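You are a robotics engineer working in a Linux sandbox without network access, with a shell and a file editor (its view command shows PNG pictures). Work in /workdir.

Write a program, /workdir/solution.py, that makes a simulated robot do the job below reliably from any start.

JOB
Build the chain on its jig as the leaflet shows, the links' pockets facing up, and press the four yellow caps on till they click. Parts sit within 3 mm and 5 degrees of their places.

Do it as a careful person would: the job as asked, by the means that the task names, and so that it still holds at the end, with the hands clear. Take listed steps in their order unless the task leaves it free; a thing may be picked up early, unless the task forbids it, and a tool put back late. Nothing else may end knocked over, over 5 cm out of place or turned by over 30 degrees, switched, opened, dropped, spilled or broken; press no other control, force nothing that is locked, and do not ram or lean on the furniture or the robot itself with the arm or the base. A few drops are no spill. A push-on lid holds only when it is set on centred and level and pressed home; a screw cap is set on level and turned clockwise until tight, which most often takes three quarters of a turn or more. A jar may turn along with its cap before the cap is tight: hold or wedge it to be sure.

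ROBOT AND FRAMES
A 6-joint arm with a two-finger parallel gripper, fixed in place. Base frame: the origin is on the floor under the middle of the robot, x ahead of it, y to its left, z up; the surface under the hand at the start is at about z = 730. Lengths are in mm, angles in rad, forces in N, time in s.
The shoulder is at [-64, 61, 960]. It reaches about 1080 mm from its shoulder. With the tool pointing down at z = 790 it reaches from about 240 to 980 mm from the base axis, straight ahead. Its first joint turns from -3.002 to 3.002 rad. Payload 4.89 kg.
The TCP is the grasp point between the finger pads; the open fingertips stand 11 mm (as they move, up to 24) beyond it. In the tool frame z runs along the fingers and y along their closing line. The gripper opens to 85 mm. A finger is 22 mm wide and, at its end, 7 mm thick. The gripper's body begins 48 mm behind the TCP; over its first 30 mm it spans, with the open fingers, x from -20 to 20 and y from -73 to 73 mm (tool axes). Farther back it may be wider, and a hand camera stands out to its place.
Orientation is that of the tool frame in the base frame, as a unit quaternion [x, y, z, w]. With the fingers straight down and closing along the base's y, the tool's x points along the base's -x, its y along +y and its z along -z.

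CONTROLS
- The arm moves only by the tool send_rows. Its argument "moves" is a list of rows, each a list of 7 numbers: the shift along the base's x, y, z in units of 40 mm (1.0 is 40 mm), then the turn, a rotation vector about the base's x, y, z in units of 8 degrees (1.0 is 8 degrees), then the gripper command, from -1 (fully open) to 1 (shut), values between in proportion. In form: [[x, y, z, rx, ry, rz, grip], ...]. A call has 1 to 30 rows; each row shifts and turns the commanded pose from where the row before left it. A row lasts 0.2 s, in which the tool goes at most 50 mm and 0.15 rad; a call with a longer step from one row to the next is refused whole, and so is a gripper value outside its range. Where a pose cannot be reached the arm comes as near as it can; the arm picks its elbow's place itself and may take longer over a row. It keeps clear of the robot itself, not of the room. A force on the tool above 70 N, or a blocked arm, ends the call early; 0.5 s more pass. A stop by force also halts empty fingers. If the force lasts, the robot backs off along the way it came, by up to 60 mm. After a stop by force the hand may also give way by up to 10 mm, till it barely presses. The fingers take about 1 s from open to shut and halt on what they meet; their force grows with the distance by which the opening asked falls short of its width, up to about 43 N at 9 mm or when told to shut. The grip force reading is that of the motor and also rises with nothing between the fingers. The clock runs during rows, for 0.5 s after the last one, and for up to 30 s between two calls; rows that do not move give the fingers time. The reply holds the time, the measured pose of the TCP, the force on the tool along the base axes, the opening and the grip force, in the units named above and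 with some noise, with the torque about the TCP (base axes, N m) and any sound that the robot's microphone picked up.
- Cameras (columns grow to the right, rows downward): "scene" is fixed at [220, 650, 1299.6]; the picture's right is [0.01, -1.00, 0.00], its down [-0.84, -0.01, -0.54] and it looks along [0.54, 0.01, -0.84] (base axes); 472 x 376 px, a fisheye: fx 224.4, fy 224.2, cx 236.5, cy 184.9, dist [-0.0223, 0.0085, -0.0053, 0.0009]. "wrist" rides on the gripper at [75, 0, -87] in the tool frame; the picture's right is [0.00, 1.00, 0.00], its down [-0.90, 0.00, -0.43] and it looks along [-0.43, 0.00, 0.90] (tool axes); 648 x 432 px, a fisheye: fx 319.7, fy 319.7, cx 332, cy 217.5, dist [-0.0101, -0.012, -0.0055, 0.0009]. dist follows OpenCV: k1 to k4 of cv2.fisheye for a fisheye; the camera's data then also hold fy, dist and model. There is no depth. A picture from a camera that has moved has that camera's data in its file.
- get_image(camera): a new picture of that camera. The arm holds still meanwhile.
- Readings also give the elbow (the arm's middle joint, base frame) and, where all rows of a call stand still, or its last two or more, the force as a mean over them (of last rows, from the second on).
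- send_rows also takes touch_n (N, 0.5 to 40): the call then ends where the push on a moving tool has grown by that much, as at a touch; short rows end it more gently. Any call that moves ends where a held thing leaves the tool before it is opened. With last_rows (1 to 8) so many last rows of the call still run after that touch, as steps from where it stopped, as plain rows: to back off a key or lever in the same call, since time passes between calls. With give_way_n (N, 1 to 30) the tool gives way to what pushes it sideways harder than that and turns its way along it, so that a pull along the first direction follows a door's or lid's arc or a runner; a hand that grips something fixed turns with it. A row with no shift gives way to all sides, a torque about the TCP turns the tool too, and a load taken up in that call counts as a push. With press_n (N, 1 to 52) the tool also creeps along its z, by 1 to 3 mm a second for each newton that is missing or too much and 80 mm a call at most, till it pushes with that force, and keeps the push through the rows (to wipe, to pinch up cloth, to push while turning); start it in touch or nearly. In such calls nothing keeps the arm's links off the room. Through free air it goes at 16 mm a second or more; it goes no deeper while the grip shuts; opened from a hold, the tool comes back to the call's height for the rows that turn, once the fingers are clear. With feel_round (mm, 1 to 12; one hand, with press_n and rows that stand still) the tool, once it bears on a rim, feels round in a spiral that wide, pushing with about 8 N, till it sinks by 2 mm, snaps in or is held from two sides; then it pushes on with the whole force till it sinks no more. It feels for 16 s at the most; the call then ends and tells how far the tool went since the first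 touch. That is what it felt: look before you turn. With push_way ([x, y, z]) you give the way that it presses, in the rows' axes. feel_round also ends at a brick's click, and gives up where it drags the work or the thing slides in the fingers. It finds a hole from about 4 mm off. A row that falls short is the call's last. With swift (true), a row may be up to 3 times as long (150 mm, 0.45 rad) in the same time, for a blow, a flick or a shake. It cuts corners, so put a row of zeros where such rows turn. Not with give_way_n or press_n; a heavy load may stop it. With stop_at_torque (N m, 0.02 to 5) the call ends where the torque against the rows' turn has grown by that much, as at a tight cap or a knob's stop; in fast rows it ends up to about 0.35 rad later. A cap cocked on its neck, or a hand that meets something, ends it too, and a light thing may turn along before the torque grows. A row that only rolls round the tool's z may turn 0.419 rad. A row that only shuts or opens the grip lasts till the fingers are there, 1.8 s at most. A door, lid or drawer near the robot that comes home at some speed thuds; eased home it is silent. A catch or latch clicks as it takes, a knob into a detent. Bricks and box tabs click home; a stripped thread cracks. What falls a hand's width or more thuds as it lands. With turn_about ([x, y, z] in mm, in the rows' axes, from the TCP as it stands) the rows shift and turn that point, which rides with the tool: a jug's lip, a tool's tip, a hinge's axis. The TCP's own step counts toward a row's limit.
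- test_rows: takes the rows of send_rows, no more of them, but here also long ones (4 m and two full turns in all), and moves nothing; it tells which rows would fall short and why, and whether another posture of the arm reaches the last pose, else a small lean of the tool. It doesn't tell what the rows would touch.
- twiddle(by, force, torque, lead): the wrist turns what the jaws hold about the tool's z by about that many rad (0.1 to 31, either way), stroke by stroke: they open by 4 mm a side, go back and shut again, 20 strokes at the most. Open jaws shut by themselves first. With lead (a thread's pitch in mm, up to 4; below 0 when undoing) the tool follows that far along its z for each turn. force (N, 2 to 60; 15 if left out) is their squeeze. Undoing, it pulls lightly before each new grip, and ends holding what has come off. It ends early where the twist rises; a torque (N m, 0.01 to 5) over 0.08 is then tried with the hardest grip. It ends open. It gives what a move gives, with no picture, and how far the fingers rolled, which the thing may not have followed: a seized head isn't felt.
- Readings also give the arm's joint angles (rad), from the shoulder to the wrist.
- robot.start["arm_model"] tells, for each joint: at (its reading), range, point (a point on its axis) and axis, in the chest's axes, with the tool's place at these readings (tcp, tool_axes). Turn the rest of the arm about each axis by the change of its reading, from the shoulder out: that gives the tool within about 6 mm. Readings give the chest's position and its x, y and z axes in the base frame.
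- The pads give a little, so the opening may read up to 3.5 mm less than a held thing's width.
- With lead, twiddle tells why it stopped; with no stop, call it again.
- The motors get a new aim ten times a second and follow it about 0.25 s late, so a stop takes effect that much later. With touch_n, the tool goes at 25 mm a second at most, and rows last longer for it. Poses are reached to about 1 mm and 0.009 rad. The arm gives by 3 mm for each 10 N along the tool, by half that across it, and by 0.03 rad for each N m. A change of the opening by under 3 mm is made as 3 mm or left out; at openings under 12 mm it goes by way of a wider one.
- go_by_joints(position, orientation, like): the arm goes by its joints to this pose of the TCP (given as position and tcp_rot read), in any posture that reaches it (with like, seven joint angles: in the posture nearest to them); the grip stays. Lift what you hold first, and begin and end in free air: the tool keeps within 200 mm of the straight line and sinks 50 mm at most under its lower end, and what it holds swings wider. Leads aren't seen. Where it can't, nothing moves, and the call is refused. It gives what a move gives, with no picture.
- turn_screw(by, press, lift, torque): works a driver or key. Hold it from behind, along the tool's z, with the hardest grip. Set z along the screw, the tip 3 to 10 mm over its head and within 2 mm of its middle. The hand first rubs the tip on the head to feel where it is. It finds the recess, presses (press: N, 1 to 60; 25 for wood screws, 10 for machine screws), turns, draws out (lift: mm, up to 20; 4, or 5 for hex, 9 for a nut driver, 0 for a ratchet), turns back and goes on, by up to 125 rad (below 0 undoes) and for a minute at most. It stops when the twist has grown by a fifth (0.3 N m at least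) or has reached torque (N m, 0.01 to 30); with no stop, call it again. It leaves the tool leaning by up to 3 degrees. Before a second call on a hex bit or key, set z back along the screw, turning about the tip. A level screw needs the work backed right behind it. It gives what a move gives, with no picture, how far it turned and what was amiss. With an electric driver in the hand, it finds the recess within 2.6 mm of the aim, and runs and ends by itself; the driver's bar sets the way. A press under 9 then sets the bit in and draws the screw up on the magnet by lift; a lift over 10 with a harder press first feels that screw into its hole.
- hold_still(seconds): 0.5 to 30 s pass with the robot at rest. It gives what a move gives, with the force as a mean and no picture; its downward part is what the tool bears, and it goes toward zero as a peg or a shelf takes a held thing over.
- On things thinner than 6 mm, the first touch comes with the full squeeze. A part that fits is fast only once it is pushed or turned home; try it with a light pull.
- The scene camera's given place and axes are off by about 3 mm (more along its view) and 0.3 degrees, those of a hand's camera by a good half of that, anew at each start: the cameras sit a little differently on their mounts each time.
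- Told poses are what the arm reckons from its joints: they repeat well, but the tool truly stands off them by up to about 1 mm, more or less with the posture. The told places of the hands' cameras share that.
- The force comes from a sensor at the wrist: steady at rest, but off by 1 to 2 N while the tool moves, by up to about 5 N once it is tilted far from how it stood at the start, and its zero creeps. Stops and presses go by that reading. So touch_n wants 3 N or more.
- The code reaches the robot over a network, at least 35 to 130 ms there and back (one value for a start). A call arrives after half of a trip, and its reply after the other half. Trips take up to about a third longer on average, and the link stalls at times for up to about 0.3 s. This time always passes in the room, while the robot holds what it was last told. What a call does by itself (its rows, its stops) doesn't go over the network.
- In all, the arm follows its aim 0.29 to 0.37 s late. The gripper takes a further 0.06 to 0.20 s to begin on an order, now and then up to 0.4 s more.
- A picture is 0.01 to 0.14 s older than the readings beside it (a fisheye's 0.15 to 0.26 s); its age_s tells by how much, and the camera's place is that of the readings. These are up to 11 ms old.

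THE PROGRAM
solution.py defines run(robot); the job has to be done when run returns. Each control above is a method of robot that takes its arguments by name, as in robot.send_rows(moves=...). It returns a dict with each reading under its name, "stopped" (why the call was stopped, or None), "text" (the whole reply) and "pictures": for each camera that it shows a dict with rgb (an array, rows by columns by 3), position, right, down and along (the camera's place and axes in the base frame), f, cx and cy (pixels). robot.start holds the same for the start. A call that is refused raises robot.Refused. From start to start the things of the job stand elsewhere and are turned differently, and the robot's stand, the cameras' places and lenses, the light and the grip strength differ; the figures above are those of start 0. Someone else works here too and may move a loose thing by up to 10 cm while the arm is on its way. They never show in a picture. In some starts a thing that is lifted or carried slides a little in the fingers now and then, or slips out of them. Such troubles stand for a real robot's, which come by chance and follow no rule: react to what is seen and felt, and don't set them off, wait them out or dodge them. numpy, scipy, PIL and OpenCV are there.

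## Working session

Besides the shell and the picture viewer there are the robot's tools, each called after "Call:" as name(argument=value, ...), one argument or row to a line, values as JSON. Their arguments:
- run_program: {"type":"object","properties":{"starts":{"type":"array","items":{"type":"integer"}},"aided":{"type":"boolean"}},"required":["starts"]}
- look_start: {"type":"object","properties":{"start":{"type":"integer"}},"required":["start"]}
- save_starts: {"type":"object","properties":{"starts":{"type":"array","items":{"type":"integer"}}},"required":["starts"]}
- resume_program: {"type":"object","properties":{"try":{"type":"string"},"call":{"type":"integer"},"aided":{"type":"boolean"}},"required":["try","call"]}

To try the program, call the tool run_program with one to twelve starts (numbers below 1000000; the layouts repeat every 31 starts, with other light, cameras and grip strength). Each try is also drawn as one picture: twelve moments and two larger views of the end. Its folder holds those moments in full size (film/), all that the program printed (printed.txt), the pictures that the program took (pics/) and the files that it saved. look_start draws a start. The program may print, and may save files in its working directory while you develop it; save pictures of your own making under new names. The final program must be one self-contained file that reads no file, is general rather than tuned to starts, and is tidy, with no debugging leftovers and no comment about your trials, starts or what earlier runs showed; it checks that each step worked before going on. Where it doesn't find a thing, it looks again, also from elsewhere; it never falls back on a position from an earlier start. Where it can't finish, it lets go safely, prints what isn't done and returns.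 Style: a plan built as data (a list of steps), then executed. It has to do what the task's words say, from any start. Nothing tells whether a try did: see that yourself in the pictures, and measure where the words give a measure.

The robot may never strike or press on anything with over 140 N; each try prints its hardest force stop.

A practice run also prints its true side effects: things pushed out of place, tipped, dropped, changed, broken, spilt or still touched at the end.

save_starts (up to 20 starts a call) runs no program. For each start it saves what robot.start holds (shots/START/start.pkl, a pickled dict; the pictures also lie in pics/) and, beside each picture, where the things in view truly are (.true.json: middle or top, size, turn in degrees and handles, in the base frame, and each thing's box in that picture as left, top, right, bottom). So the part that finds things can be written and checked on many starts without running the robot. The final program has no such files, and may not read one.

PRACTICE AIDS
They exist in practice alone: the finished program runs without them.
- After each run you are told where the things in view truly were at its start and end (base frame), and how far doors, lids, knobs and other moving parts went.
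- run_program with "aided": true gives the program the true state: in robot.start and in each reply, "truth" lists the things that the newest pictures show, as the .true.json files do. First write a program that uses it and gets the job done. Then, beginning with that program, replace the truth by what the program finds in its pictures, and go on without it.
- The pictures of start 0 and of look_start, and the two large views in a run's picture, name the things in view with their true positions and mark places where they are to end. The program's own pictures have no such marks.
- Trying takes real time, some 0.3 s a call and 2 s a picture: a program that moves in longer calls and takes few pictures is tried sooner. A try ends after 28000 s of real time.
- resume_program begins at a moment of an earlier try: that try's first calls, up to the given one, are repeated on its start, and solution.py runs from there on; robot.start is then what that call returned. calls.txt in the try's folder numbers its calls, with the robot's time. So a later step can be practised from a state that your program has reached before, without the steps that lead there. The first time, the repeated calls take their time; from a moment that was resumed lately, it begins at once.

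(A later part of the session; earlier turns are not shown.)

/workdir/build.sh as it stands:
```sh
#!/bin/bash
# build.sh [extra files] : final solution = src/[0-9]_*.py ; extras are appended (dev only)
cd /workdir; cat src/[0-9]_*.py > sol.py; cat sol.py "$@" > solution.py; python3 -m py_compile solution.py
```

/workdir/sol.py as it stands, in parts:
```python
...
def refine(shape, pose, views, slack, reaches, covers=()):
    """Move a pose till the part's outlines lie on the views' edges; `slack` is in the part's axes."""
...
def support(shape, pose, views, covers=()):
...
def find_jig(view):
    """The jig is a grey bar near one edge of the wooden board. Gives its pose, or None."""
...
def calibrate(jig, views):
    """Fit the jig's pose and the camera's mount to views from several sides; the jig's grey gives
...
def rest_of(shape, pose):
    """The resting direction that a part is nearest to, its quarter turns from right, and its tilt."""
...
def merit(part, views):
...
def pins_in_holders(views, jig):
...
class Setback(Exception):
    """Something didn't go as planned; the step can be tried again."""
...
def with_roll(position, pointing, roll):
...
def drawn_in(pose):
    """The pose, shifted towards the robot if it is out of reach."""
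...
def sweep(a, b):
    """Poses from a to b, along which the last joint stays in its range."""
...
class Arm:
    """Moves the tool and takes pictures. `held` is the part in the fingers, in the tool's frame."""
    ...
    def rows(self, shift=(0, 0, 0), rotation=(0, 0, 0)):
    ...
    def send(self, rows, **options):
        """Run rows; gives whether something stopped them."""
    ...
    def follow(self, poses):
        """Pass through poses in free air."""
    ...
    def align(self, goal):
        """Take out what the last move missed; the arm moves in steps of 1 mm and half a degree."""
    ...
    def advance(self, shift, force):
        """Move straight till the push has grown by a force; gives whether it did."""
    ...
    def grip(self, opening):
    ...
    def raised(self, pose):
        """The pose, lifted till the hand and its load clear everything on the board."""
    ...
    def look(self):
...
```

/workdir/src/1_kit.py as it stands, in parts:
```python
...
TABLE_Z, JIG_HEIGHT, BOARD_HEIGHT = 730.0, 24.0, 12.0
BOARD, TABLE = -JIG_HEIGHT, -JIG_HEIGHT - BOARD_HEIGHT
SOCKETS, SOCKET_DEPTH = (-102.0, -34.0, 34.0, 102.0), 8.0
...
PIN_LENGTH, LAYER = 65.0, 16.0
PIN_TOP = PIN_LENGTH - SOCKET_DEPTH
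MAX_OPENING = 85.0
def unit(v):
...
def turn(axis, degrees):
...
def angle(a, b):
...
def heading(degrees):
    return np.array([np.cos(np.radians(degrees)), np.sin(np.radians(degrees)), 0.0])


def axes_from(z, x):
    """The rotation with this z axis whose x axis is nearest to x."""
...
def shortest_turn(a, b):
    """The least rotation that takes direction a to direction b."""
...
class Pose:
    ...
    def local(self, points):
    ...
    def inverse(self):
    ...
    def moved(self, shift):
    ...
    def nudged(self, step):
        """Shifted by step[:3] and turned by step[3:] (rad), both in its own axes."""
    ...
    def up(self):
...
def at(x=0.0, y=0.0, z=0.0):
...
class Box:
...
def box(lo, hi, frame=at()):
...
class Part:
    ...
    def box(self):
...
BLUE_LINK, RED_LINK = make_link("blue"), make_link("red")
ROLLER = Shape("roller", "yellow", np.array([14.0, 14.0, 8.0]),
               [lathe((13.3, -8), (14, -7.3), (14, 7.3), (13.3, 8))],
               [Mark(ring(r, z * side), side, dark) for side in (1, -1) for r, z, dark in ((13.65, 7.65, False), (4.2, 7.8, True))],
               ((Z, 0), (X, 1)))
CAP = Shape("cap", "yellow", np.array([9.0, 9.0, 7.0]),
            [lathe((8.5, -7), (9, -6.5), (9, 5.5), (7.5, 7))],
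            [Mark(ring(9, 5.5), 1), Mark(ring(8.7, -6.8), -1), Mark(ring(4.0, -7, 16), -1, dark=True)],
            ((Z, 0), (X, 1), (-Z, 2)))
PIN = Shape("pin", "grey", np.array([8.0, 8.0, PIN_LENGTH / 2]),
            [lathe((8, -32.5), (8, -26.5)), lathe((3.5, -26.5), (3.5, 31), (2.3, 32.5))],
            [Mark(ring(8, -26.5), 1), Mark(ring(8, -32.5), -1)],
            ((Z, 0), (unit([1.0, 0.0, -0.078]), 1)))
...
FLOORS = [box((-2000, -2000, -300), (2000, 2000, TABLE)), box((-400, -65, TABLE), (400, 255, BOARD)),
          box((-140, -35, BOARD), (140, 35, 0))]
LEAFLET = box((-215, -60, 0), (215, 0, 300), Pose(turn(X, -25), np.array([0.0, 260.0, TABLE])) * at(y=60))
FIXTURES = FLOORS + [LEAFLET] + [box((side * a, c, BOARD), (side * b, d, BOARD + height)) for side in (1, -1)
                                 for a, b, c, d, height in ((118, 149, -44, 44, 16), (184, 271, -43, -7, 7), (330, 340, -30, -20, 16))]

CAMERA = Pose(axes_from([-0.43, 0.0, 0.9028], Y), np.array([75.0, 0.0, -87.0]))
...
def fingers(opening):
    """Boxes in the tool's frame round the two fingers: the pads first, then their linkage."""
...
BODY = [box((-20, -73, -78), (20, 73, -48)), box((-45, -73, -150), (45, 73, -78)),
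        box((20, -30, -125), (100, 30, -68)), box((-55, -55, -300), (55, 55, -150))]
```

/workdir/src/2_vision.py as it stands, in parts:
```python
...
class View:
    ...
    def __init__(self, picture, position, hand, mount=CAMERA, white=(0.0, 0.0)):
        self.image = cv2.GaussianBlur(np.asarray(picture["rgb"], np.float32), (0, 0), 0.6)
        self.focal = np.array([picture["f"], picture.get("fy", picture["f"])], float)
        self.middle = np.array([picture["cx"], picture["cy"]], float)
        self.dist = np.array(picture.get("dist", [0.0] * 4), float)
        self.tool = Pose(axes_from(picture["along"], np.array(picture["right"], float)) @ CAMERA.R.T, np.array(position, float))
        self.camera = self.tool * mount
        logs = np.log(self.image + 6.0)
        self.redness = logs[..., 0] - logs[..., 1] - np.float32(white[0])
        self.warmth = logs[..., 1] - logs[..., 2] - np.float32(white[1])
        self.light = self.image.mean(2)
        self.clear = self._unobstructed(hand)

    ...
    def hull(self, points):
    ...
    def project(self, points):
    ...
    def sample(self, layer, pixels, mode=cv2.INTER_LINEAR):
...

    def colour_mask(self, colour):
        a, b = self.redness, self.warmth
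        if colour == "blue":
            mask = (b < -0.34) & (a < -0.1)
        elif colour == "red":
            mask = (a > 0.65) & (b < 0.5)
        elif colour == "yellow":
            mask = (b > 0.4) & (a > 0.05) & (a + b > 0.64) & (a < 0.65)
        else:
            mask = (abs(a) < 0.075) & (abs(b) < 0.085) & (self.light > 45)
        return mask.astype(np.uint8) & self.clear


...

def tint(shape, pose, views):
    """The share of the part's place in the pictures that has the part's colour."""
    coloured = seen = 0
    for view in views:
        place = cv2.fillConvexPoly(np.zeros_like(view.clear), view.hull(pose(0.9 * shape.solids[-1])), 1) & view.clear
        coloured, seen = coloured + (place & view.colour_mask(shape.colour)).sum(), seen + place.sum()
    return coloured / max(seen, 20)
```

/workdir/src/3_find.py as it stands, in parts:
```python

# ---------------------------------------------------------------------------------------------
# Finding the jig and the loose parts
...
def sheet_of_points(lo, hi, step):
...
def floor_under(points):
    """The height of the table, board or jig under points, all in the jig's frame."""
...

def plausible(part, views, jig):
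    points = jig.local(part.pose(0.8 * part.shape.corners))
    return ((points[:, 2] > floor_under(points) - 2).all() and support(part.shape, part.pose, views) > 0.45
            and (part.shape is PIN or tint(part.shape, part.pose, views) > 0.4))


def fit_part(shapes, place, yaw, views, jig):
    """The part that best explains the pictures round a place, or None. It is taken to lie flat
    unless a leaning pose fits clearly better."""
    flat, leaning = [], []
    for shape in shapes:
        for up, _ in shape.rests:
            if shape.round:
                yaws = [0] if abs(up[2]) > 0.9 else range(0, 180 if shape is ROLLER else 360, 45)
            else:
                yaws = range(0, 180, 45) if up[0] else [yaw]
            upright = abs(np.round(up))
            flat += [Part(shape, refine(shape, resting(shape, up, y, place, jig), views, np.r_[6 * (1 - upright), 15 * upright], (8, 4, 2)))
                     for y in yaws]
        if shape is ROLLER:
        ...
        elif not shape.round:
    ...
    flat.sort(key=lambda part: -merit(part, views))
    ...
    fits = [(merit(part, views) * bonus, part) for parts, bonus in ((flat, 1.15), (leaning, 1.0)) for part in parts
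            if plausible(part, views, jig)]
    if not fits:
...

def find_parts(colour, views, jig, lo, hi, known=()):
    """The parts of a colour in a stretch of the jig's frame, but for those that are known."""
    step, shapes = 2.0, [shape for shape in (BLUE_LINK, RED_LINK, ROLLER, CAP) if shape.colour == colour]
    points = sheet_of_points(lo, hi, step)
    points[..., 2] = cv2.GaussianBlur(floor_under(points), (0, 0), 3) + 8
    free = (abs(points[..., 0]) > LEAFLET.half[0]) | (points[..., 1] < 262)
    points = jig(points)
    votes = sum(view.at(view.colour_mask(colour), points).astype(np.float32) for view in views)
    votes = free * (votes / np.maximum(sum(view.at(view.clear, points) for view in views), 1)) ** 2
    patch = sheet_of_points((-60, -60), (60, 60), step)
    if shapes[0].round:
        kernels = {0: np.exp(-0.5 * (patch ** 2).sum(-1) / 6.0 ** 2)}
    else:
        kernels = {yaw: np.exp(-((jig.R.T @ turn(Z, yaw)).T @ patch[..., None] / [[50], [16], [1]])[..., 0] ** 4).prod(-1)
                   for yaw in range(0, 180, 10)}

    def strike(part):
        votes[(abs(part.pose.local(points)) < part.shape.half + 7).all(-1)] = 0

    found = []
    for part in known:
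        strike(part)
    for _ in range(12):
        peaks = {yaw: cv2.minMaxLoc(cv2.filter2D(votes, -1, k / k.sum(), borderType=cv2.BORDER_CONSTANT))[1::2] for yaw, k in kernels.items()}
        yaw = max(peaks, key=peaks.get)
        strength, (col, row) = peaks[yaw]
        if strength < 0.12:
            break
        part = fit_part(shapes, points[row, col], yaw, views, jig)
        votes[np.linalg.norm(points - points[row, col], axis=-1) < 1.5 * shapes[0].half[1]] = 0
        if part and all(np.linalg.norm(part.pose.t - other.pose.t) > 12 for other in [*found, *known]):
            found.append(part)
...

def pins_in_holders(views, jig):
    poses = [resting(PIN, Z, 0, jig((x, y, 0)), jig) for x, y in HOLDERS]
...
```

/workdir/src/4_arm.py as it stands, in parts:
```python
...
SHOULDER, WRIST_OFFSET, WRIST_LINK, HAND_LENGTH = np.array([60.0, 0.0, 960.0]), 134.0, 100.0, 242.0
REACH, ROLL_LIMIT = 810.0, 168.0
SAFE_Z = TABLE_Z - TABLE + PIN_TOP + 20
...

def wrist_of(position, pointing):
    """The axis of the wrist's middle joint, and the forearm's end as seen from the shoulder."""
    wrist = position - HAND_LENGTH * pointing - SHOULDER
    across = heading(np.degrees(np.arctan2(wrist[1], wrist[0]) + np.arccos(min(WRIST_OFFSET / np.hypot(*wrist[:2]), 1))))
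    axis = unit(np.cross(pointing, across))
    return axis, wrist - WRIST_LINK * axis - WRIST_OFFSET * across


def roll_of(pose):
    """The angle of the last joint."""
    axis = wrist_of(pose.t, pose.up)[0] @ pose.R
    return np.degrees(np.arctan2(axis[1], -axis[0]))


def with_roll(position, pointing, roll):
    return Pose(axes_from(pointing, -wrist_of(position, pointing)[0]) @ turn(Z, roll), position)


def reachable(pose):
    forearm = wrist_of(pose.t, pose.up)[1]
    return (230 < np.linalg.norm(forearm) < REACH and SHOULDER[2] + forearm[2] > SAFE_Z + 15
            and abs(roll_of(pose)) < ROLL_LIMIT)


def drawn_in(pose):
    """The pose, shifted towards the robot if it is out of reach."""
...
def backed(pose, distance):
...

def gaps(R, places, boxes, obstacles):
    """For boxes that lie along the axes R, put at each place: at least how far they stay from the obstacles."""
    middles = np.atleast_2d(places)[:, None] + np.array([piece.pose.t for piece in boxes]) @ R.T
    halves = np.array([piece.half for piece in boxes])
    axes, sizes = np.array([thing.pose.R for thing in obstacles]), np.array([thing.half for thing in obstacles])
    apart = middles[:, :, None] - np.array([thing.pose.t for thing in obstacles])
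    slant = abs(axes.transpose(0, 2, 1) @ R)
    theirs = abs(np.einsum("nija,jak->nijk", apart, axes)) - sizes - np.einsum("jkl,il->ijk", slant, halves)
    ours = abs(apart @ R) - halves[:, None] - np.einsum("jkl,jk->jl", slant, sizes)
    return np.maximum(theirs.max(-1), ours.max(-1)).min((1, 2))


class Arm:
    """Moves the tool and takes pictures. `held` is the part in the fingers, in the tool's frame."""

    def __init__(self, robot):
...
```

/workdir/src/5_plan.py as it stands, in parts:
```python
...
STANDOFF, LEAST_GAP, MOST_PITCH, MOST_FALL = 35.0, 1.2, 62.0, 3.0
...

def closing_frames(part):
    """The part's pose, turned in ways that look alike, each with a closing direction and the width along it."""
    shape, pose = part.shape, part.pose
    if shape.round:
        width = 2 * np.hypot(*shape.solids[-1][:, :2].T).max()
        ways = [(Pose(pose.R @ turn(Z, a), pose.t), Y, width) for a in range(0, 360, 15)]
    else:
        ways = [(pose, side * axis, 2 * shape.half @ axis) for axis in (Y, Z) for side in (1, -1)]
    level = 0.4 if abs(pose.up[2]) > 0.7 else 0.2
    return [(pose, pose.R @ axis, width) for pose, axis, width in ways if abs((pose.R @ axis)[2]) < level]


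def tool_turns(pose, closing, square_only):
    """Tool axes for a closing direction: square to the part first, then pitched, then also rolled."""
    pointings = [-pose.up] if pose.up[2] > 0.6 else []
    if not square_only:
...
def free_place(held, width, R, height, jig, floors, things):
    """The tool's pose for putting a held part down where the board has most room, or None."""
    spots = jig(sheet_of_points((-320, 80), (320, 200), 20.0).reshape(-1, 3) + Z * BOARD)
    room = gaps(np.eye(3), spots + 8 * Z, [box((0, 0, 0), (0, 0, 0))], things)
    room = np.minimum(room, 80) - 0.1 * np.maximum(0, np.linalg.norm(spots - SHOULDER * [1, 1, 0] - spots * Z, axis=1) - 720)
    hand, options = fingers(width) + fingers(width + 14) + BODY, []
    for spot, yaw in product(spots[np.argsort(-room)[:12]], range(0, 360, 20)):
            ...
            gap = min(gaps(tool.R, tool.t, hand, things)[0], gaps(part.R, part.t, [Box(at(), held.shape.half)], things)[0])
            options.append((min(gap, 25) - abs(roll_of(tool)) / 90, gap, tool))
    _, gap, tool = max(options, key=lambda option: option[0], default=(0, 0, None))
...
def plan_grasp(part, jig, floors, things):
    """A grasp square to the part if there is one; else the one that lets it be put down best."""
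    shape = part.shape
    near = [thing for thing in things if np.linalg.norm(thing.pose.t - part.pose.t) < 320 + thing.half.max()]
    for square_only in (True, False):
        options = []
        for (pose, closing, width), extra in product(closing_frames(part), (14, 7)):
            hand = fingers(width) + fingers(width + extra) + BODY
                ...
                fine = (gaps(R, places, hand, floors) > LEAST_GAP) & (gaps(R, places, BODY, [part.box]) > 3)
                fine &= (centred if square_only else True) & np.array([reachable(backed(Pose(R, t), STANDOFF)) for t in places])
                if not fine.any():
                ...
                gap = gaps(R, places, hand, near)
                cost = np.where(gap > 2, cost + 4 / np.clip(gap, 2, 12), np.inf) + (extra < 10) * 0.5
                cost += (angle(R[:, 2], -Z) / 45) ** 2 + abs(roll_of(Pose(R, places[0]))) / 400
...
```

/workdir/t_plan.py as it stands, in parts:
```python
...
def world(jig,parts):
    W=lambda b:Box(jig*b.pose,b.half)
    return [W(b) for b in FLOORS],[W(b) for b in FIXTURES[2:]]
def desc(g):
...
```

View /workdir/pics/a.png

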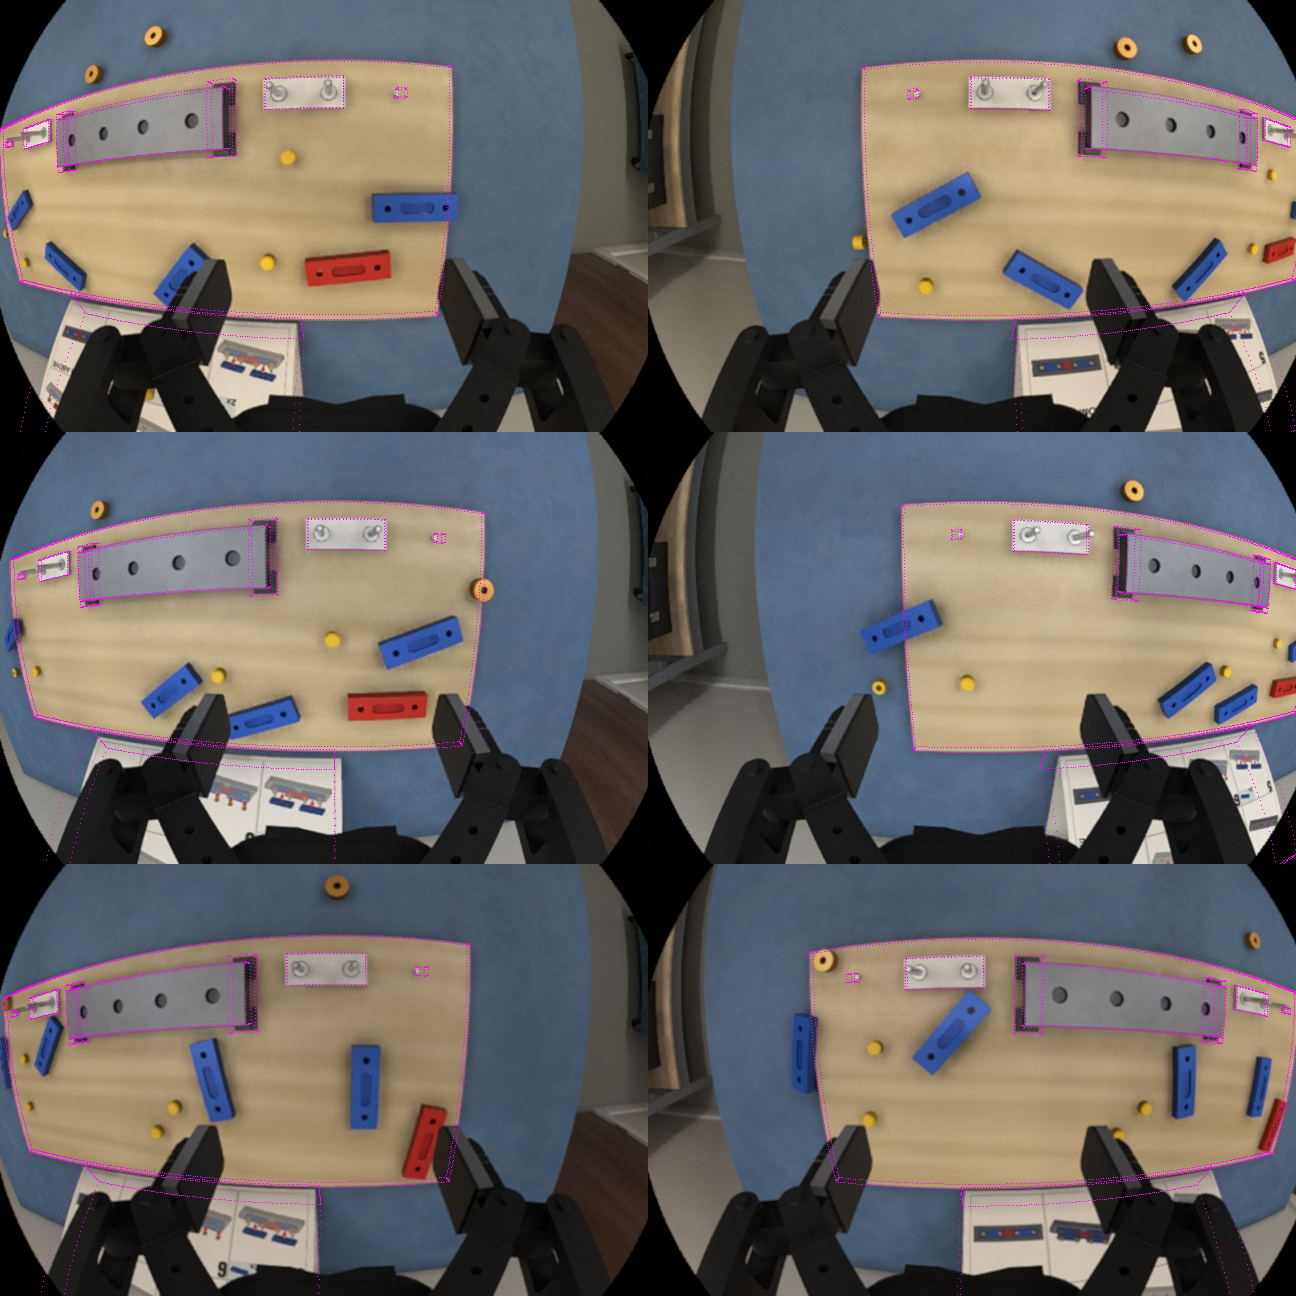

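```bash
cd /workdir && python3 - <<'E'
s=open('src/1_kit.py').read()
s=s.replace('''    return np.array([np.cos(np.radians(degrees)), np.sin(np.radians(degrees)), 0.0])''','''    a = np.radians(degrees)
    return np.stack([np.cos(a), np.sin(a), 0 * a], -1)''')
s=s.replace('''LEAFLET = box((-215, -60, 0), (215, 0, 300), Pose(turn(X, -25), np.array([0.0, 260.0, TABLE])) * at(y=60))''','''LEAFLET = box((-235, 0, 0), (235, 60, 300), Pose(turn(X, -25), np.array([0.0, 260.0, TABLE])))''')
open('src/1_kit.py','w').write(s)
s=open('src/4_arm.py').read()
a=s.index('def wrist_of'); b=s.index('def with_roll')
s=s[:a]+'''def wrist_of(position, pointing):
    """The axis of the wrist's middle joint, and the forearm's end as seen from the shoulder."""
    wrist = position - HAND_LENGTH * pointing - SHOULDER
    x, y = wrist[..., 0], wrist[..., 1]
    across = heading(np.degrees(np.arctan2(y, x) + np.arccos(np.minimum(WRIST_OFFSET / np.hypot(x, y), 1))))
    axis = unit(np.cross(pointing, across))
    return axis, wrist - WRIST_LINK * axis - WRIST_OFFSET * across


def roll_of(pose):
    """The angle of the last joint."""
    axis = wrist_of(pose.t, pose.up)[0] @ pose.R
    return np.degrees(np.arctan2(axis[..., 1], -axis[..., 0]))


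'''+s[b:]
a=s.index('def reachable'); b=s.index('def drawn_in')
s=s[:a]+'''def reachable(pose):
    forearm = wrist_of(pose.t, pose.up)[1]
    stretch = np.linalg.norm(forearm, axis=-1)
    return (230 < stretch) & (stretch < REACH) & (SHOULDER[2] + forearm[..., 2] > SAFE_Z + 15) & (abs(roll_of(pose)) < ROLL_LIMIT)


'''+s[b:]
a=s.index('def gaps'); b=s.index('class Arm')
s=s[:a]+'''def gaps(R, places, boxes, obstacles):
    """For boxes that lie along the axes R, put at each place: at least how far they stay from the
    obstacles, by the test of separating axes."""
    theirs = np.array([thing.pose.R.T for thing in obstacles])
    ours = np.broadcast_to(R.T, theirs.shape)
    axes = unit(np.concatenate([theirs, ours, np.cross(theirs[:, :, None], ours[:, None]).reshape(-1, 9, 3)], 1))
    middles = np.einsum("jak,jk->ja", axes, [thing.pose.t for thing in obstacles])
    extents = np.einsum("jak,jk->ja", abs(axes @ theirs.transpose(0, 2, 1)), [thing.half for thing in obstacles])
    offsets = axes @ R @ np.array([piece.pose.t for piece in boxes]).T - middles[..., None]
    extents = abs(axes @ R) @ np.array([piece.half for piece in boxes]).T + extents[..., None]
    apart = abs(np.einsum("jak,nk->nja", axes, np.atleast_2d(places))[..., None] + offsets) - extents
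    return apart.max(2).min((1, 2))


'''+s[b:]
open('src/4_arm.py','w').write(s)

s=open('src/5_plan.py').read()
a=s.index('def closing_frames'); b=s.index('def tool_turns')
s=s[:a]+'''def closing_frames(part):
    """The part's pose as the fingers would hold it, each with a closing direction, the width along
    it and a cost. Pads that come at a slight slant to a link's sides turn it square."""
    shape, pose = part.shape, part.pose
    if shape.round:
        width = 2 * np.hypot(*shape.solids[-1][:, :2].T).max()
        ways = [(Pose(pose.R @ turn(Z, a), pose.t), Y, width, 0.0) for a in range(0, 360, 15)]
    else:
        ways = [(Pose(pose.R @ turn(X, slant), pose.t), side * axis, 2 * shape.half @ axis, (slant / 5) ** 2)
                for axis in (Y, Z) for side in (1, -1) for slant in (0, -5, 5, -10, 10)]
    level = 0.4 if pose.up[2] > 0.7 else 0.2
    return [(pose, pose.R @ axis, width, cost) for pose, axis, width, cost in ways if abs((pose.R @ axis)[2]) < level]


'''+s[b:]
s=s.replace('''    """Tool axes for a closing direction: square to the part first, then pitched, then also rolled."""''','''    """Tool axes for a closing direction: square to the part, or else pitched."""''')
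s=s.replace('''for (pose, closing, width), extra in''','''for (pose, closing, width, slant_cost), extra in''')
s=s.replace('''& np.array([reachable(backed(Pose(R, t), STANDOFF)) for t in places])''','''& reachable(backed(Pose(R, places), STANDOFF))''')
s=s.replace('''+ (extra < 10) * 0.5''','''+ (extra < 10) * 0.5 + slant_cost''')
s=s.replace('''< 320 + thing.half.max()]''','''< 250 + thing.half.max()]''')
s=s.replace('''    room = gaps(np.eye(3), spots + 8 * Z, [box((0, 0, 0), (0, 0, 0))], things)
    room = np.minimum(room, 80) - 0.1 * np.maximum(0, np.linalg.norm(spots - SHOULDER * [1, 1, 0] - spots * Z, axis=1) - 720)
''','''    spots = spots[np.linalg.norm((spots - SHOULDER)[:, :2], axis=1) < 860]
    room = gaps(np.eye(3), spots + 8 * Z, [box((0, 0, 0), (0, 0, 0))], things)
''')
open('src/5_plan.py','w').write(s)

s=open('src/2_vision.py').read()
a=s.index('def tint')
s=s[:a]+'''def tint(shape, pose, views, others=()):
    """The share of the part's place in the pictures that has its colour, not owed to other parts."""
    coloured = seen = 0
    for view in views:
        place = cv2.fillConvexPoly(np.zeros_like(view.clear), view.hull(pose(0.9 * shape.solids[-1])), 1) & view.clear
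        coloured, seen = coloured + (place & view.colour_mask(shape.colour, others)).sum(), seen + place.sum()
    return coloured / max(seen, 20)
'''
a=s.index('    def colour_mask'); b=s.index('# ----------',a)
s=s[:a]+'''    def colour_mask(self, colour, without=()):
        mask = self.masks[colour].astype(np.uint8) & self.clear
        for part in without:
            cv2.fillConvexPoly(mask, self.hull(part.pose(part.shape.corners * (1 + 1.5 / part.shape.half))), 0)
        return mask


'''+s[b:]
s=s.replace('''        self.redness = logs[..., 0] - logs[..., 1] - np.float32(white[0])
        self.warmth = logs[..., 1] - logs[..., 2] - np.float32(white[1])
''','''        self.redness = a = logs[..., 0] - logs[..., 1] - np.float32(white[0])
        self.warmth = b = logs[..., 1] - logs[..., 2] - np.float32(white[1])
        self.masks = {"blue": (b < -0.34) & (a < -0.1), "red": (a > 0.65) & (b < 0.5),
                      "yellow": (b > 0.4) & (a > 0.05) & (a + b > 0.64) & (a < 0.65)}
''')
open('src/2_vision.py','w').write(s)

s=open('src/3_find.py').read()
s=s.replace('def plausible(part, views, jig):','def plausible(part, views, jig, others=()):').replace('tint(part.shape, part.pose, views) > 0.4','tint(part.shape, part.pose, views, others) > 0.4')
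s=s.replace('def fit_part(shapes, place, yaw, views, jig):','def fit_part(shapes, place, yaw, views, jig, others=()):').replace('if plausible(part, views, jig)]','if plausible(part, views, jig, others)]')
a=s.index('def find_parts'); b=s.index('def pins_in_holders')
s=s[:a]+'''def find_parts(colour, views, jig, lo, hi, known=()):
    """The parts of a colour in a stretch of the jig's frame, but for those that are known."""
    step, shapes = 2.0, [shape for shape in (BLUE_LINK, RED_LINK, ROLLER, CAP) if shape.colour == colour]
    points = sheet_of_points(lo, hi, step)
    points[..., 2] = cv2.GaussianBlur(floor_under(points), (0, 0), 3) + 8
    untried = (abs(points[..., 0]) > LEAFLET.half[0]) | (points[..., 1] < 262)
    points = jig(points)
    pixels = [view.project(points) for view in views]
    voters = np.maximum(sum(view.sample(view.clear, p, cv2.INTER_NEAREST) for view, p in zip(views, pixels)), 1)
    patch = sheet_of_points((-60, -60), (60, 60), step) @ jig.R.T
    if shapes[0].round:
        kernels = {0: np.exp(-0.5 * (patch ** 2).sum(-1) / 6.0 ** 2)}
    else:
        kernels = {yaw: np.exp(-((patch @ turn(Z, yaw) / shapes[0].half) ** 4).sum(-1)) for yaw in range(0, 180, 10)}
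    found = []
    for _ in range(12):
        others = [part for part in [*known, *found] if part.shape.colour == colour]
        votes = sum(view.sample(view.colour_mask(colour, others), p, cv2.INTER_NEAREST) for view, p in zip(views, pixels))
        votes = np.float32(untried * (votes / voters) ** 2)
        peaks = {yaw: cv2.minMaxLoc(cv2.filter2D(votes, -1, k / k.sum(), borderType=cv2.BORDER_CONSTANT))[1::2] for yaw, k in kernels.items()}
        yaw = max(peaks, key=peaks.get)
        strength, (col, row) = peaks[yaw]
        if strength < 0.1:
            break
        untried &= np.linalg.norm(points - points[row, col], axis=-1) > 1.3 * shapes[0].half[1]
        part = fit_part(shapes, points[row, col], yaw, views, jig, others)
        found += [part] if part else []
    return found


'''+s[b:]
open('src/3_find.py','w').write(s)
E
./build.sh; rm runs/008*/parts.pk; python3 t_plan.py
```

```text
runs/008_start32 15 [np.float64(0.75), np.float64(0.69), np.float64(0.75), np.float64(0.83)]
   cap [859.8 320.6 739. ] tilt 90 pitch 0 held [ 4.   0.  18.9] open 32 roll 52 -> rest [547.2 590.1 751. ] pitch 0 turns 1 0.5s
     cap [547.2 590.1 751. ] tilt 90 pitch 30 held [-4.   0.  23.9] open 32 roll 0 -> rest [618.1 519.5 749.2] pitch 60 turns 0 0.2s
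       cap [618.1 519.5 749. ] tilt 0 pitch 0 held [ 0.   0.  18.9] open 32 roll 3 0.1s
runs/008_start42 15 [np.float64(0.73), np.float64(0.72), np.float64(0.73), np.float64(0.74)]
   blue link [519.9 801.8 749.9] tilt 0 pitch 5 held [ 0.   0.  18.7] open 46 roll 78 0.1s
   blue link [805.1 348.  749.1] tilt 13 pitch 13 held [ 0.  -0.  17.2] open 46 roll 35 0.1s
   red link [391.6 902.8 749.9] tilt 0 pitch 30 held [ 8.   0.  17.2] open 46 roll -80 -> rest [731.  533.7 749.9] pitch 30 turns 0 1.2s
     red link [731.  533.7 749.9] tilt 0 pitch 0 held [-0.  -0.  17.2] open 46 roll -10 0.1s
   cap [886.3 379.6 736.9] tilt 180 pitch 30 held [-0.  -0.  23.9] open 32 roll -30 -> rest [688.6 519.5 752.6] pitch 60 turns 1 1.7s
     cap [688.6 519.5 750.9] tilt 90 pitch 45 held [-0.  -0.  23.9] open 32 roll 72 -> rest [731.  533.7 750.9] pitch 45 turns 0 0.4s
       cap [731.  533.7 748.9] tilt 0 pitch 0 held [ 0.   0.  18.9] open 32 roll -0 0.1s
runs/008_start44 15 [np.float64(0.71), np.float64(0.67), np.float64(0.74), np.float64(0.71)]
   blue link [942.2 259.1 745.4] tilt 18 pitch 19 held [-0.  -0.  18.7] open 46 roll -29 -> rest [546. 703. 750.] pitch 12 turns 0 1.3s
     blue link [546. 703. 750.] tilt 0 pitch 0 held [ 0.   0.  17.2] open 46 roll -74 0.1s
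   blue link [790.5 381.1 750. ] tilt 0 pitch 0 held [ 4.  -0.  17.2] open 46 roll 15 0.1s
   red link [485.  884.7 750. ] tilt 0 pitch 23 held [ 8.  -0.  17.2] open 46 roll 22 -> rest [546. 703. 750.] pitch 23 turns 0 1.3s
     red link [546. 703. 750.] tilt 0 pitch 0 held [-0.   0.  17.2] open 46 roll -74 0.1s
   cap [941.7 380.9 749. ] tilt 0 pitch 15 held [ 8.  -0.  18.9] open 32 roll 0 -> rest [773.3 477.7 749. ] pitch 15 turns 0 1.7s
     cap [773.3 477.7 749. ] tilt 0 pitch 0 held [ 0.   0.  18.9] open 32 roll -5 0.1s
   cap [731.8 624.3 749. ] tilt 0 pitch 0 held [-4.   0.  18.9] open 32 roll 5 0.1s
runs/008_start48 15 [np.float64(0.75), np.float64(0.63), np.float64(0.73), np.float64(0.75)]
   red link [223.4 923.1 750. ] tilt 0 pitch 5 held [-0.  -0.  18.7] open 46 roll 64 0.1s
   roller [433.2 428.1 743.6] tilt 31 pitch 31 held [ 0.  0. 19.] open 42 roll -6 0.0s
   cap [809.5 412.1 737. ] tilt 0 pitch 0 held [ 4.   0.  18.9] open 32 roll 65 0.1s
runs/008_start49 15 [np.float64(0.71), np.float64(0.61), np.float64(0.65), np.float64(0.62)]
   blue link [360.7 599.5 751.7] tilt 5 pitch 5 held [ 0.  -0.  18.7] open 46 roll 5 0.1s
runs/008_start61 15 [np.float64(0.78), np.float64(0.74), np.float64(0.79), np.float64(0.82)]
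   cap [805.1 268.3 738.6] tilt 99 pitch 8 held [ 4.   0.  18.9] open 32 roll 56 -> rest [335.2 744.7 751. ] pitch 1 turns 1 0.5s
     cap [335.2 744.7 751. ] tilt 90 pitch 0 held [ 0.   0.  18.9] open 32 roll 0 -> rest [335.2 744.7 751. ] pitch 0 turns 1 0.4s
       cap [335.2 744.7 751. ] tilt 90 pitch 0 held [-0.   0.  18.9] open 32 roll 0 -> rest [335.2 744.7 751. ] pitch 0 turns 1 0.4s
         cap [335.2 744.7 751. ] tilt 90 pitch 0 held [-0.   0.  18.9] open 32 roll 0 -> rest [335.2 744.7 751. ] pitch 0 turns 1 0.4s
```

```bash
cd /workdir && python3 - <<'E'
s=open('src/5_plan.py').read()
s=s.replace('''min(gap, 25) - abs(roll_of(tool)) / 90, gap''','''min(gap, 25) - abs(abs(roll_of(tool)) - 90) / 6, gap''')
s=s.replace('''    """The tool's pose for putting a held part down where the board has most room, or None."""''','''    """The tool's pose for putting a held part down where the board has room, or None. With the
    fingers closing along the arm, the part can be taken again at any pitch."""''')
open('src/5_plan.py','w').write(s)
E
cat > src/6_job.py <<'E'


# ---------------------------------------------------------------------------------------------
# The job
# ---------------------------------------------------------------------------------------------

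@dataclass(frozen=True)
class Step:
    """Put a part on the jig with its middle at x and its underside at this height."""
    title: str
    shape: Shape
    x: float
    height: float


PLAN = [
    *(Step(f"pin {n} into its socket", PIN, x, -SOCKET_DEPTH) for n, x in enumerate(SOCKETS, 1)),
    Step("lower blue link onto pins 1 and 2", BLUE_LINK, -68, 0),
    Step("lower blue link onto pins 3 and 4", BLUE_LINK, 68, 0),
    Step("roller onto pin 1", ROLLER, SOCKETS[0], LAYER),
    Step("roller onto pin 4", ROLLER, SOCKETS[3], LAYER),
    Step("red link onto pins 2 and 3", RED_LINK, 0, LAYER),
    Step("upper blue link onto pins 1 and 2", BLUE_LINK, -68, 2 * LAYER),
    Step("upper blue link onto pins 3 and 4", BLUE_LINK, 68, 2 * LAYER),
    *(Step(f"cap onto pin {n}", CAP, x, 3 * LAYER) for n, x in enumerate(SOCKETS, 1)),
]

# Places of the camera over the board for a survey, and for a wider one when a part is missing.
SURVEY = [(-260, 20), (0, 20), (260, 20)]
WIDE_SURVEY = [(-380, 130), (-340, -130), (0, -130), (340, -130), (380, 130), (0, 70)]
TRIES = 10


class Builder:
    def __init__(self, robot):
        self.arm = Arm(robot)
        self.jig = self.work = None
        self.loose, self.built = [], []

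    # ----- getting about -----

    def on_board(self, boxes):
        return [Box(self.jig * piece.pose, piece.half) for piece in boxes]

    def obstacles(self, but=None):
        """The floors, and everything that stands on them."""
        return self.on_board(FLOORS), self.on_board(FIXTURES) + [part.box for part in self.loose + self.built if part is not but]

    def near_leaflet(self, pose):
        return self.jig is not None and gaps(pose.R, pose.t, fingers(MAX_OPENING) + BODY, self.on_board([LEAFLET]))[0] < 10

    def travel(self, goal):
        """Up, across and down; by way of the jig if the leaflet is in the way."""
        arm = self.arm
        start, end = arm.raised(arm.pose), arm.raised(goal)
        way = [arm.raised(pose) for pose in sweep(start, end)]
        if any(self.near_leaflet(pose) for pose in way[1:-1]):
            hub = with_roll(self.jig((0, 0, 110)), -Z, (roll_of(start) + roll_of(end)) / 2)
            way = [arm.raised(pose) for pose in sweep(start, hub) + sweep(hub, end)]
        rise = [start] * 2 if np.linalg.norm(start.t - arm.pose.t) > 5 else []
        arm.follow(rise + way + ([end, goal] if np.linalg.norm(goal.t - end.t) > 0.1 else []))

    def look_from(self, pose):
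        self.travel(self.arm.raised(pose))
        return self.arm.look()

    def overview(self, x, y):
        R = self.jig.R @ turn(X, -12) @ axes_from(-Z, -Y)
        return self.look_from(Pose(R, self.jig((x, y, 335)) - R @ CAMERA.t))

    # ----- finding things -----

    def find_the_jig(self):
        """Sweep the table for the jig, then measure it closely and calibrate the camera on it."""
        arm = self.arm
        arm.grip(MAX_OPENING)
        height = max(arm.pose.t[2], TABLE_Z + 350)
        arm.follow([drawn_in(Pose(arm.pose.R, np.r_[arm.pose.t[:2], height]))])
        bearing = np.degrees(np.arctan2(*(arm.pose.t - SHOULDER)[1::-1]))
        for radius, swing in product((600, 480, 720), (0, 30, -30, 60, -60)):
            self.jig = None
            self.jig = find_jig(self.look_from(with_roll(np.r_[(SHOULDER + radius * heading(bearing + swing))[:2], height], -Z, 0)))
            self.jig = self.jig and find_jig(self.overview(0, 0))
            if not self.jig:
                continue
            level = [Pose(self.jig.R @ axes_from(-Z, x), self.jig((0, 0, 90))) for x in (X, -X, -Y)]
            self.work, opposite = sorted(level[:2], key=lambda pose: abs(roll_of(pose)))
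            views = [self.look_from(pose) for pose in (opposite * at(x=-30), level[2] * at(x=-40), self.work * at(x=-70), self.work * at(x=20))]
            self.jig, arm.mount, arm.white = calibrate(self.jig, views)
            return
        raise Setback("the jig is nowhere to be seen")

    def survey(self, spots):
        views = [self.overview(x, y) for x, y in spots]
        self.loose = [part for colour in ("blue", "red", "yellow")
                      for part in find_parts(colour, views, self.jig, (-540, -280), (540, 370), self.built)]
        self.loose += pins_in_holders(views, self.jig)

    def close_views(self, part):
        """Two pictures of a part, from left and right; a lying round part is seen from both ends."""
        centre, options = part.pose.t, []
        lying = part.shape.round and abs(part.pose.up[2]) < 0.5
        for lean, roll in product((0, 0.2, 0.4, 0.7), range(-150, 151, 30)):
            R = with_roll(centre, unit(lean * unit((centre - SHOULDER) * [1, 1, 0]) - Z), roll).R
            poses = [Pose(R, centre - R @ (20, y, 112)) for y in (65, -65)]
            cost = 10 * lean + abs(roll - roll_of(self.arm.pose)) / 90 - 5 * lying * abs(R[:, 1] @ part.pose.up)
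            options.append((cost + 100 * sum(not reachable(pose) or self.near_leaflet(pose) for pose in poses), poses))
        poses = min(options, key=lambda option: option[0])[1]
        return [self.look_from(pose) for pose in sorted(poses, key=lambda pose: np.linalg.norm(pose.t - self.arm.pose.t))]

    def measure(self, part):
        """Look closely at a loose part and update its pose; gives whether it is there."""
        views = self.close_views(part)
        others = [other for other in self.loose + self.built if other is not part]
        yaw = np.degrees(np.arctan2(*part.pose.R[1::-1, 0]))
        if part.shape is PIN:
            found = Part(PIN, refine(PIN, part.pose, views, (1, 1, 0, 0, 0, 0), (3, 2)))
            found = found if plausible(found, views, self.jig) else None
        else:
            found = fit_part([part.shape], part.pose.t, yaw, views, self.jig, others)
        if found:
            part.pose = found.pose
        return bool(found)

    def choose(self, shape):
        """A loose part of this shape that the hand can take, and the grasp for it."""
        for spots in (None, SURVEY, WIDE_SURVEY):
            if spots:
                self.survey(spots)
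            for part in sorted((part for part in self.loose if part.shape is shape),
                               key=lambda part: 500 * rest_of(shape, part.pose)[1] + np.linalg.norm(part.pose.t - self.jig.t)):
                if not self.measure(part):
                    if not spots:
                        break
                    self.loose.remove(part)
                elif grasp := plan_grasp(part, self.jig, *self.obstacles(but=part)):
                    return part, grasp
        raise Setback(f"no {shape.name} can be seen and reached")

    # ----- handling -----

    def pick(self, part, grasp):
        arm, ready = self.arm, backed(grasp.tool, STANDOFF)
        view = self.look_from(ready)
        if view.at(view.clear, part.pose(part.shape.corners)).mean() > 0.7:
            now = Part(part.shape, refine(part.shape, part.pose, [view], (1, 1, 1, 0, 0, 0), (3, 2)))
            if not plausible(now, [view], self.jig):
                raise Setback(f"the {part.shape.name} is no longer where it was")
        arm.grip(grasp.opening)
        arm.follow([ready])
        arm.align(ready)
        if arm.advance(grasp.tool.t - arm.pose.t, 6) and np.linalg.norm(grasp.tool.t - arm.pose.t) > 3:
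            raise Setback(f"the fingers met something on their way to the {part.shape.name}")
        centre = arm.pose.local(part.pose.t) * [1, 0, 1]
        arm.grip(0)
        if abs(arm.opening - grasp.width) > 3:
            arm.grip(grasp.opening)
            raise Setback(f"the fingers missed the {part.shape.name}")
        self.loose.remove(part)
        arm.held = Part(part.shape, Pose(grasp.held.pose.R, centre))

    def let_go(self):
        arm = self.arm
        part, arm.held = Part(arm.held.shape, arm.pose * arm.held.pose), None
        arm.grip(arm.opening + 14)
        arm.follow([backed(arm.pose, STANDOFF)])
        return part

    def put_down(self, rest):
        self.travel(rest.moved(15 * Z))
        self.arm.advance(rest.t - self.arm.pose.t, 4)
        self.loose.append(self.let_go())

    def inspect(self):
        """Measure how the part sits in the fingers, allowing for a slide or a swing between the pads."""
        arm, shape = self.arm, self.arm.held.shape
        view = arm.look()
        prior = view.tool * arm.held.pose
        steady = refine(shape, prior, [view], (1.2, 0.6, 0.6, 0.3, 0.5, 0.5), (4, 2, 2))
        slid = [refine(shape, prior.nudged([0, 0, -z, 0, np.radians(pitch), 0]), [view], (3, 0.6, 3, 0.3, 8, 0.5), (6, 4, 2, 2))
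                for z, pitch in product((0, 5), (0, -12, 12))]
        best = max([steady] + slid, key=lambda pose: merit(Part(shape, pose), [view]) * (1.15 if pose is steady else 1))
        arm.held = Part(shape, view.tool.inverse() * best)
        return support(shape, best, [view])

    def seating(self, target):
        """The tool's pose that puts the held part at its target."""
        held = self.arm.held
        R = shortest_turn(self.work.R @ held.pose.up, Z) @ self.work.R
        if not held.shape.round:
            length = R @ held.pose.R[:, 0]
            R = shortest_turn(length, target.R[:, 0] * np.sign(length @ target.R[:, 0])) @ R
        return Pose(R, target.t - R @ held.pose.t)

    def target(self, step):
        return self.jig * at(step.x, 0, step.height + step.shape.half[2])

    def insert(self, step):
        arm, target = self.arm, self.target(step)
        entry = (0 if step.shape is PIN else PIN_TOP) - step.height

        def above():
            return (arm.pose * arm.held.pose).t[2] - target.t[2]

        self.travel(arm.raised(self.seating(target.moved(75 * self.jig.R[:, 1]))))
        self.inspect()
        hover = self.seating(target).moved((entry + 4) * Z)
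        self.travel(hover)
        arm.align(hover)
        arm.advance(-(above() + 3) * Z, 6)
        if step.shape is CAP:
            arm.send(arm.rows() * 20, press_n=35)
        elif above() > 3:
            arm.send(arm.rows() * 3, press_n=10, feel_round=3)
        if above() > 3:
            raise Setback(f"the {step.shape.name} did not go on")
        self.let_go()

    def verify(self, step):
        target = self.target(step)
        view = self.look_from(Pose(self.work.R, target.t + 60 * Z - 10 * self.work.R[:, 0]))
        pose = refine(step.shape, target, [view], (1.5, 1.5, 0.5, 1, 1, 1), (4, 2, 2), [p for p in self.built if p.shape is PIN and step.shape is not CAP])
        self.built.append(Part(step.shape, target))
        return pose, view

    def recover(self):
        arm = self.arm
        if arm.held:
            raise RuntimeError("held")
        arm.grip(min(arm.opening + 14, MAX_OPENING))
        arm.follow([arm.raised(arm.pose)])
        arm.grip(MAX_OPENING)
        self.loose = []

    def do(self, step):
        for _ in range(TRIES):
            try:
                self.arm.grip(MAX_OPENING)
                part, grasp = self.choose(step.shape)
                self.pick(part, grasp)
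                if grasp.rest:
                    self.put_down(grasp.rest)
                    self.arm.follow([self.arm.raised(self.arm.pose)])
                    continue
                self.insert(step)
                self.verify(step)
                return
            except Setback as setback:
                print(f"{step.title}: {setback}")
                self.recover()
        raise Setback("gave up")


def run(robot):
    builder = Builder(robot)
    builder.find_the_jig()
    for step in PLAN:
        builder.do(step)
E
python3 - <<'E'
s=open('/workdir/src/1_kit.py').read()
s=s.replace('FIXTURES = FLOORS + [LEAFLET] + [box((side * a, c, BOARD), (side * b, d, BOARD + height)) for side in (1, -1)\n                                 for','FIXTURES = [LEAFLET] + [box((side * a, c, BOARD), (side * b, d, BOARD + height)) for side in (1, -1)\n                        for')
s=s.replace('''(330, 340, -30, -20, 16))]''','''(330, 340, -30, -20, 16))] + FLOORS[2:]''')
open('/workdir/src/1_kit.py','w').write(s)
E
sed -i 's/FIXTURES\[2:\]/FIXTURES/' t_plan.py
cat > dbg.py <<'E'


# ---- development hooks ----
import pickle as _pk, time as _tm, traceback as _tb
np.set_printoptions(precision=1, suppress=True, linewidth=220)
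_N = {'pic': 0, 'call': 0}; _B = {}; _LOG = open('log.txt', 'w')
def _log(*a): print(*a, file=_LOG, flush=True)
_print = print
def print(*a, **k):
    _print(*a, **k)
    if 'file' not in k: _log('>>', *a)
class _Robot:
    def __init__(s, r): s.r = r; s.start = r.start
    def __getattr__(s, n): return getattr(s.r, n)
    def send_rows(s, **k):
        r = s.r.send_rows(**k); _N['call'] += 1
        ex = ' '.join(l for l in r['text'].split('\n') if not l.startswith(('time', 'posi', 'tcp', 'contact', 'ft_', 'grip', 'joint', 'elbow', 'chest')))
        ex = ex.replace("the force on the tool changed by as much as was asked; the commanded pose now lies on the row's line, as far along as the tool got", 'TOUCH')
        o = {a: b for a, b in k.items() if a != 'moves'}; m = np.array(k['moves'])
        b = _B['b']; p = b.jig.local(r['position']) if b.jig else np.array(r['position'])
        _log(f"      c{_N['call']} t{r['time_s']:.0f} n{len(m)} d{m[:,:3].sum(0)*40} {o or ''} -> {p} w{r['grip_width']} F{r['contact_force']} {ex[:260]}")
        if set(r) - set(s.start) - {'truth'}: _log('      keys', {a: r[a] for a in set(r) - set(s.start) - {'truth'}})
        return r
    def get_image(s, **k):
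        r = s.r.get_image(**k); _N['call'] += 1; _N['pic'] += 1; b = _B['b']; a = b.arm
        _pk.dump(dict(pictures=r['pictures'], pose=(a.pose.t, None), w=a.opening, truth=r.get('truth'), mount=(a.mount.R, a.mount.t), white=a.white,
                      jig=b.jig and (b.jig.R, b.jig.t), held=a.held and (a.held.shape.name, a.held.pose.R, a.held.pose.t),
                      loose=[(p.shape.name, p.pose.R, p.pose.t) for p in b.loose], built=[(p.shape.name, p.pose.R, p.pose.t) for p in b.built]), open(f"v{_N['pic']:03d}.pkl", 'wb'))
        _log(f"      c{_N['call']} pic v{_N['pic']:03d}")
        return r
def _P(p):
    j = _B['b'].jig
    return f"{p.shape.name}{j.local(p.pose.t)}T{angle(p.pose.up, Z):.0f}"
def _H(p): return f"{p.pose.t} pitch {np.degrees(np.arctan2(p.pose.up[0], -p.pose.up[2])):.1f} roll {np.degrees(np.arcsin(p.pose.up[1])):.1f}"
def _wrap(name, before=None, after=None):
    f = getattr(Builder, name, None)
    if f is None: return
    def g(s, *a, **k):
        if before: _log(' ', name, before(s, *a, **k))
        r = f(s, *a, **k)
        if after: _log('  =', name, after(s, r, *a, **k))
        return r
    setattr(Builder, name, g)
_wrap('do', lambda s, st: f"===== {st.title} real {_tm.time()-_N['t0']:.0f}")
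_wrap('find_the_jig', None, lambda s, r: f"{s.jig.t} yaw {np.degrees(np.arctan2(*s.jig.R[1::-1,0])):.2f} mount {s.arm.mount.t-CAMERA.t} white {list(np.round(s.arm.white*100))}")
_wrap('survey', None, lambda s, r, *a: f"{len(s.loose)} " + ' '.join(_P(p) for p in s.loose))
_wrap('measure', lambda s, p: _P(p), lambda s, r, p: f"{r} {_P(p)}")
_wrap('pick', lambda s, p, g: f"pitch {angle(g.tool.up,-Z):.0f} roll {roll_of(g.tool):.0f} open {g.opening:.0f} tool {s.jig.local(g.tool.t)} held {_H(g.held)} rest {g.rest and (s.jig.local(g.rest.t), round(angle(g.rest.up,-Z)))}", lambda s, r, p, g: _H(s.arm.held))
_wrap('inspect', None, lambda s, r, *a: f"{r} {s.arm.held and _H(s.arm.held)}")
_wrap('let_go', lambda s: _P(Part(s.arm.held.shape, s.arm.pose * s.arm.held.pose)))
_wrap('verify', None, lambda s, r, st: f"off {s.target(st).local(r[0].t)} sup {support(st.shape, r[0], [r[1]]):.2f}")
_init = Builder.__init__
def _i(s, robot): _B['b'] = s; _init(s, _Robot(robot))
Builder.__init__ = _i
_run = run
def run(robot):
    _N['t0'] = _tm.time()
    try: _run(robot)
    except BaseException: _print(_tb.format_exc()[-1500:]); _log(_tb.format_exc())
    _log('END real', round(_tm.time() - _N['t0']))
E
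./build.sh dbg.py; python3 t_plan.py | tail -5
```

```text
   blue link [360.7 599.5 751.7] tilt 5 pitch 5 held [ 0.  -0.  18.7] open 46 roll 5 0.1s
runs/008_start61 15 [np.float64(0.78), np.float64(0.74), np.float64(0.79), np.float64(0.82)]
   cap [805.1 268.3 738.6] tilt 99 pitch 8 held [ 4.   0.  18.9] open 32 roll 56 -> rest [476.7 688.2 751. ] pitch 1 turns 1 0.5s
     cap [476.7 688.2 751. ] tilt 90 pitch 45 held [-0.  -0.  23.9] open 32 roll -73 -> rest [731.3 348.9 751. ] pitch 45 turns 0 0.4s
       cap [731.3 348.9 749. ] tilt 0 pitch 0 held [-0.  -0.  18.9] open 32 roll 2 0.1s
```

Call:
run_program(
  starts=[2],
)

```text
start 2: the program ran to its end; ended at 772 s after 425 calls; force stops 0; side effects: none; picture: runs/009_start2/film.png
truly, at the start (base frame, mm): chain pin middle [374.0, 629.0, 775.0], turned -45.0 degrees; chain pin middle [335.0, 668.0, 775.0], turned -45.0 degrees; chain pin middle [657.0, 346.0, 775.0], turned -45.0 degrees; blue link middle [351.0, 849.0, 750.0], turned 60.0 degrees; blue link middle [746.0, 394.0, 750.0], turned -13.0 degrees; blue link middle [602.0, 679.0, 750.0], turned -131.0 degrees; blue link middle [685.0, 557.0, 750.0], turned 135.0 degrees; red link middle [471.0, 835.0, 750.0], turned 65.0 degrees; bronze roller middle [212.0, 740.0, 750.0], turned 126.0 degrees; bronze roller middle [792.0, 263.0, 750.0], turned 51.0 degrees; pin cap middle [901.0, 411.0, 749.0], turned 98.0 degrees; pin cap middle [865.0, 284.0, 749.0], turned -30.0 degrees; pin cap middle [753.0, 534.0, 749.0], turned -58.0 degrees; pin cap middle [596.0, 571.0, 749.0], turned -163.0 degrees; chain jig middle [533.0, 505.0, 754.0], turned -45.0 degrees; chain kit board middle [600.0, 572.0, 740.0], turned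 -45.0 degrees
truly, at the end (base frame, mm): blue link middle [581.0, 457.0, 806.0], turned -135.0 degrees; blue link middle [485.0, 554.0, 806.0], turned -135.0 degrees; blue link middle [581.0, 457.0, 774.0], turned -135.0 degrees; blue link middle [485.0, 554.0, 774.0], turned 45.0 degrees; red link middle [533.0, 506.0, 790.0], turned 45.0 degrees; pin cap middle [557.0, 482.0, 821.0], turned 115.0 degrees; pin cap middle [605.0, 433.0, 821.0], turned -89.0 degrees; pin cap middle [509.0, 530.0, 821.0], turned -133.0 degrees; chain jig middle [533.0, 505.0, 754.0], turned -45.0 degrees; chain kit board middle [600.0, 572.0, 740.0], turned -45.0 degrees; leaflet middle [775.0, 775.0, 863.0], turned -45.0 degrees
lower blue link onto pins 1 and 2: the fingers missed the blue link
lower blue link onto pins 1 and 2: the blue link slipped out of the fingers
lower blue link onto pins 1 and 2: the blue link slipped out of the fingers
```

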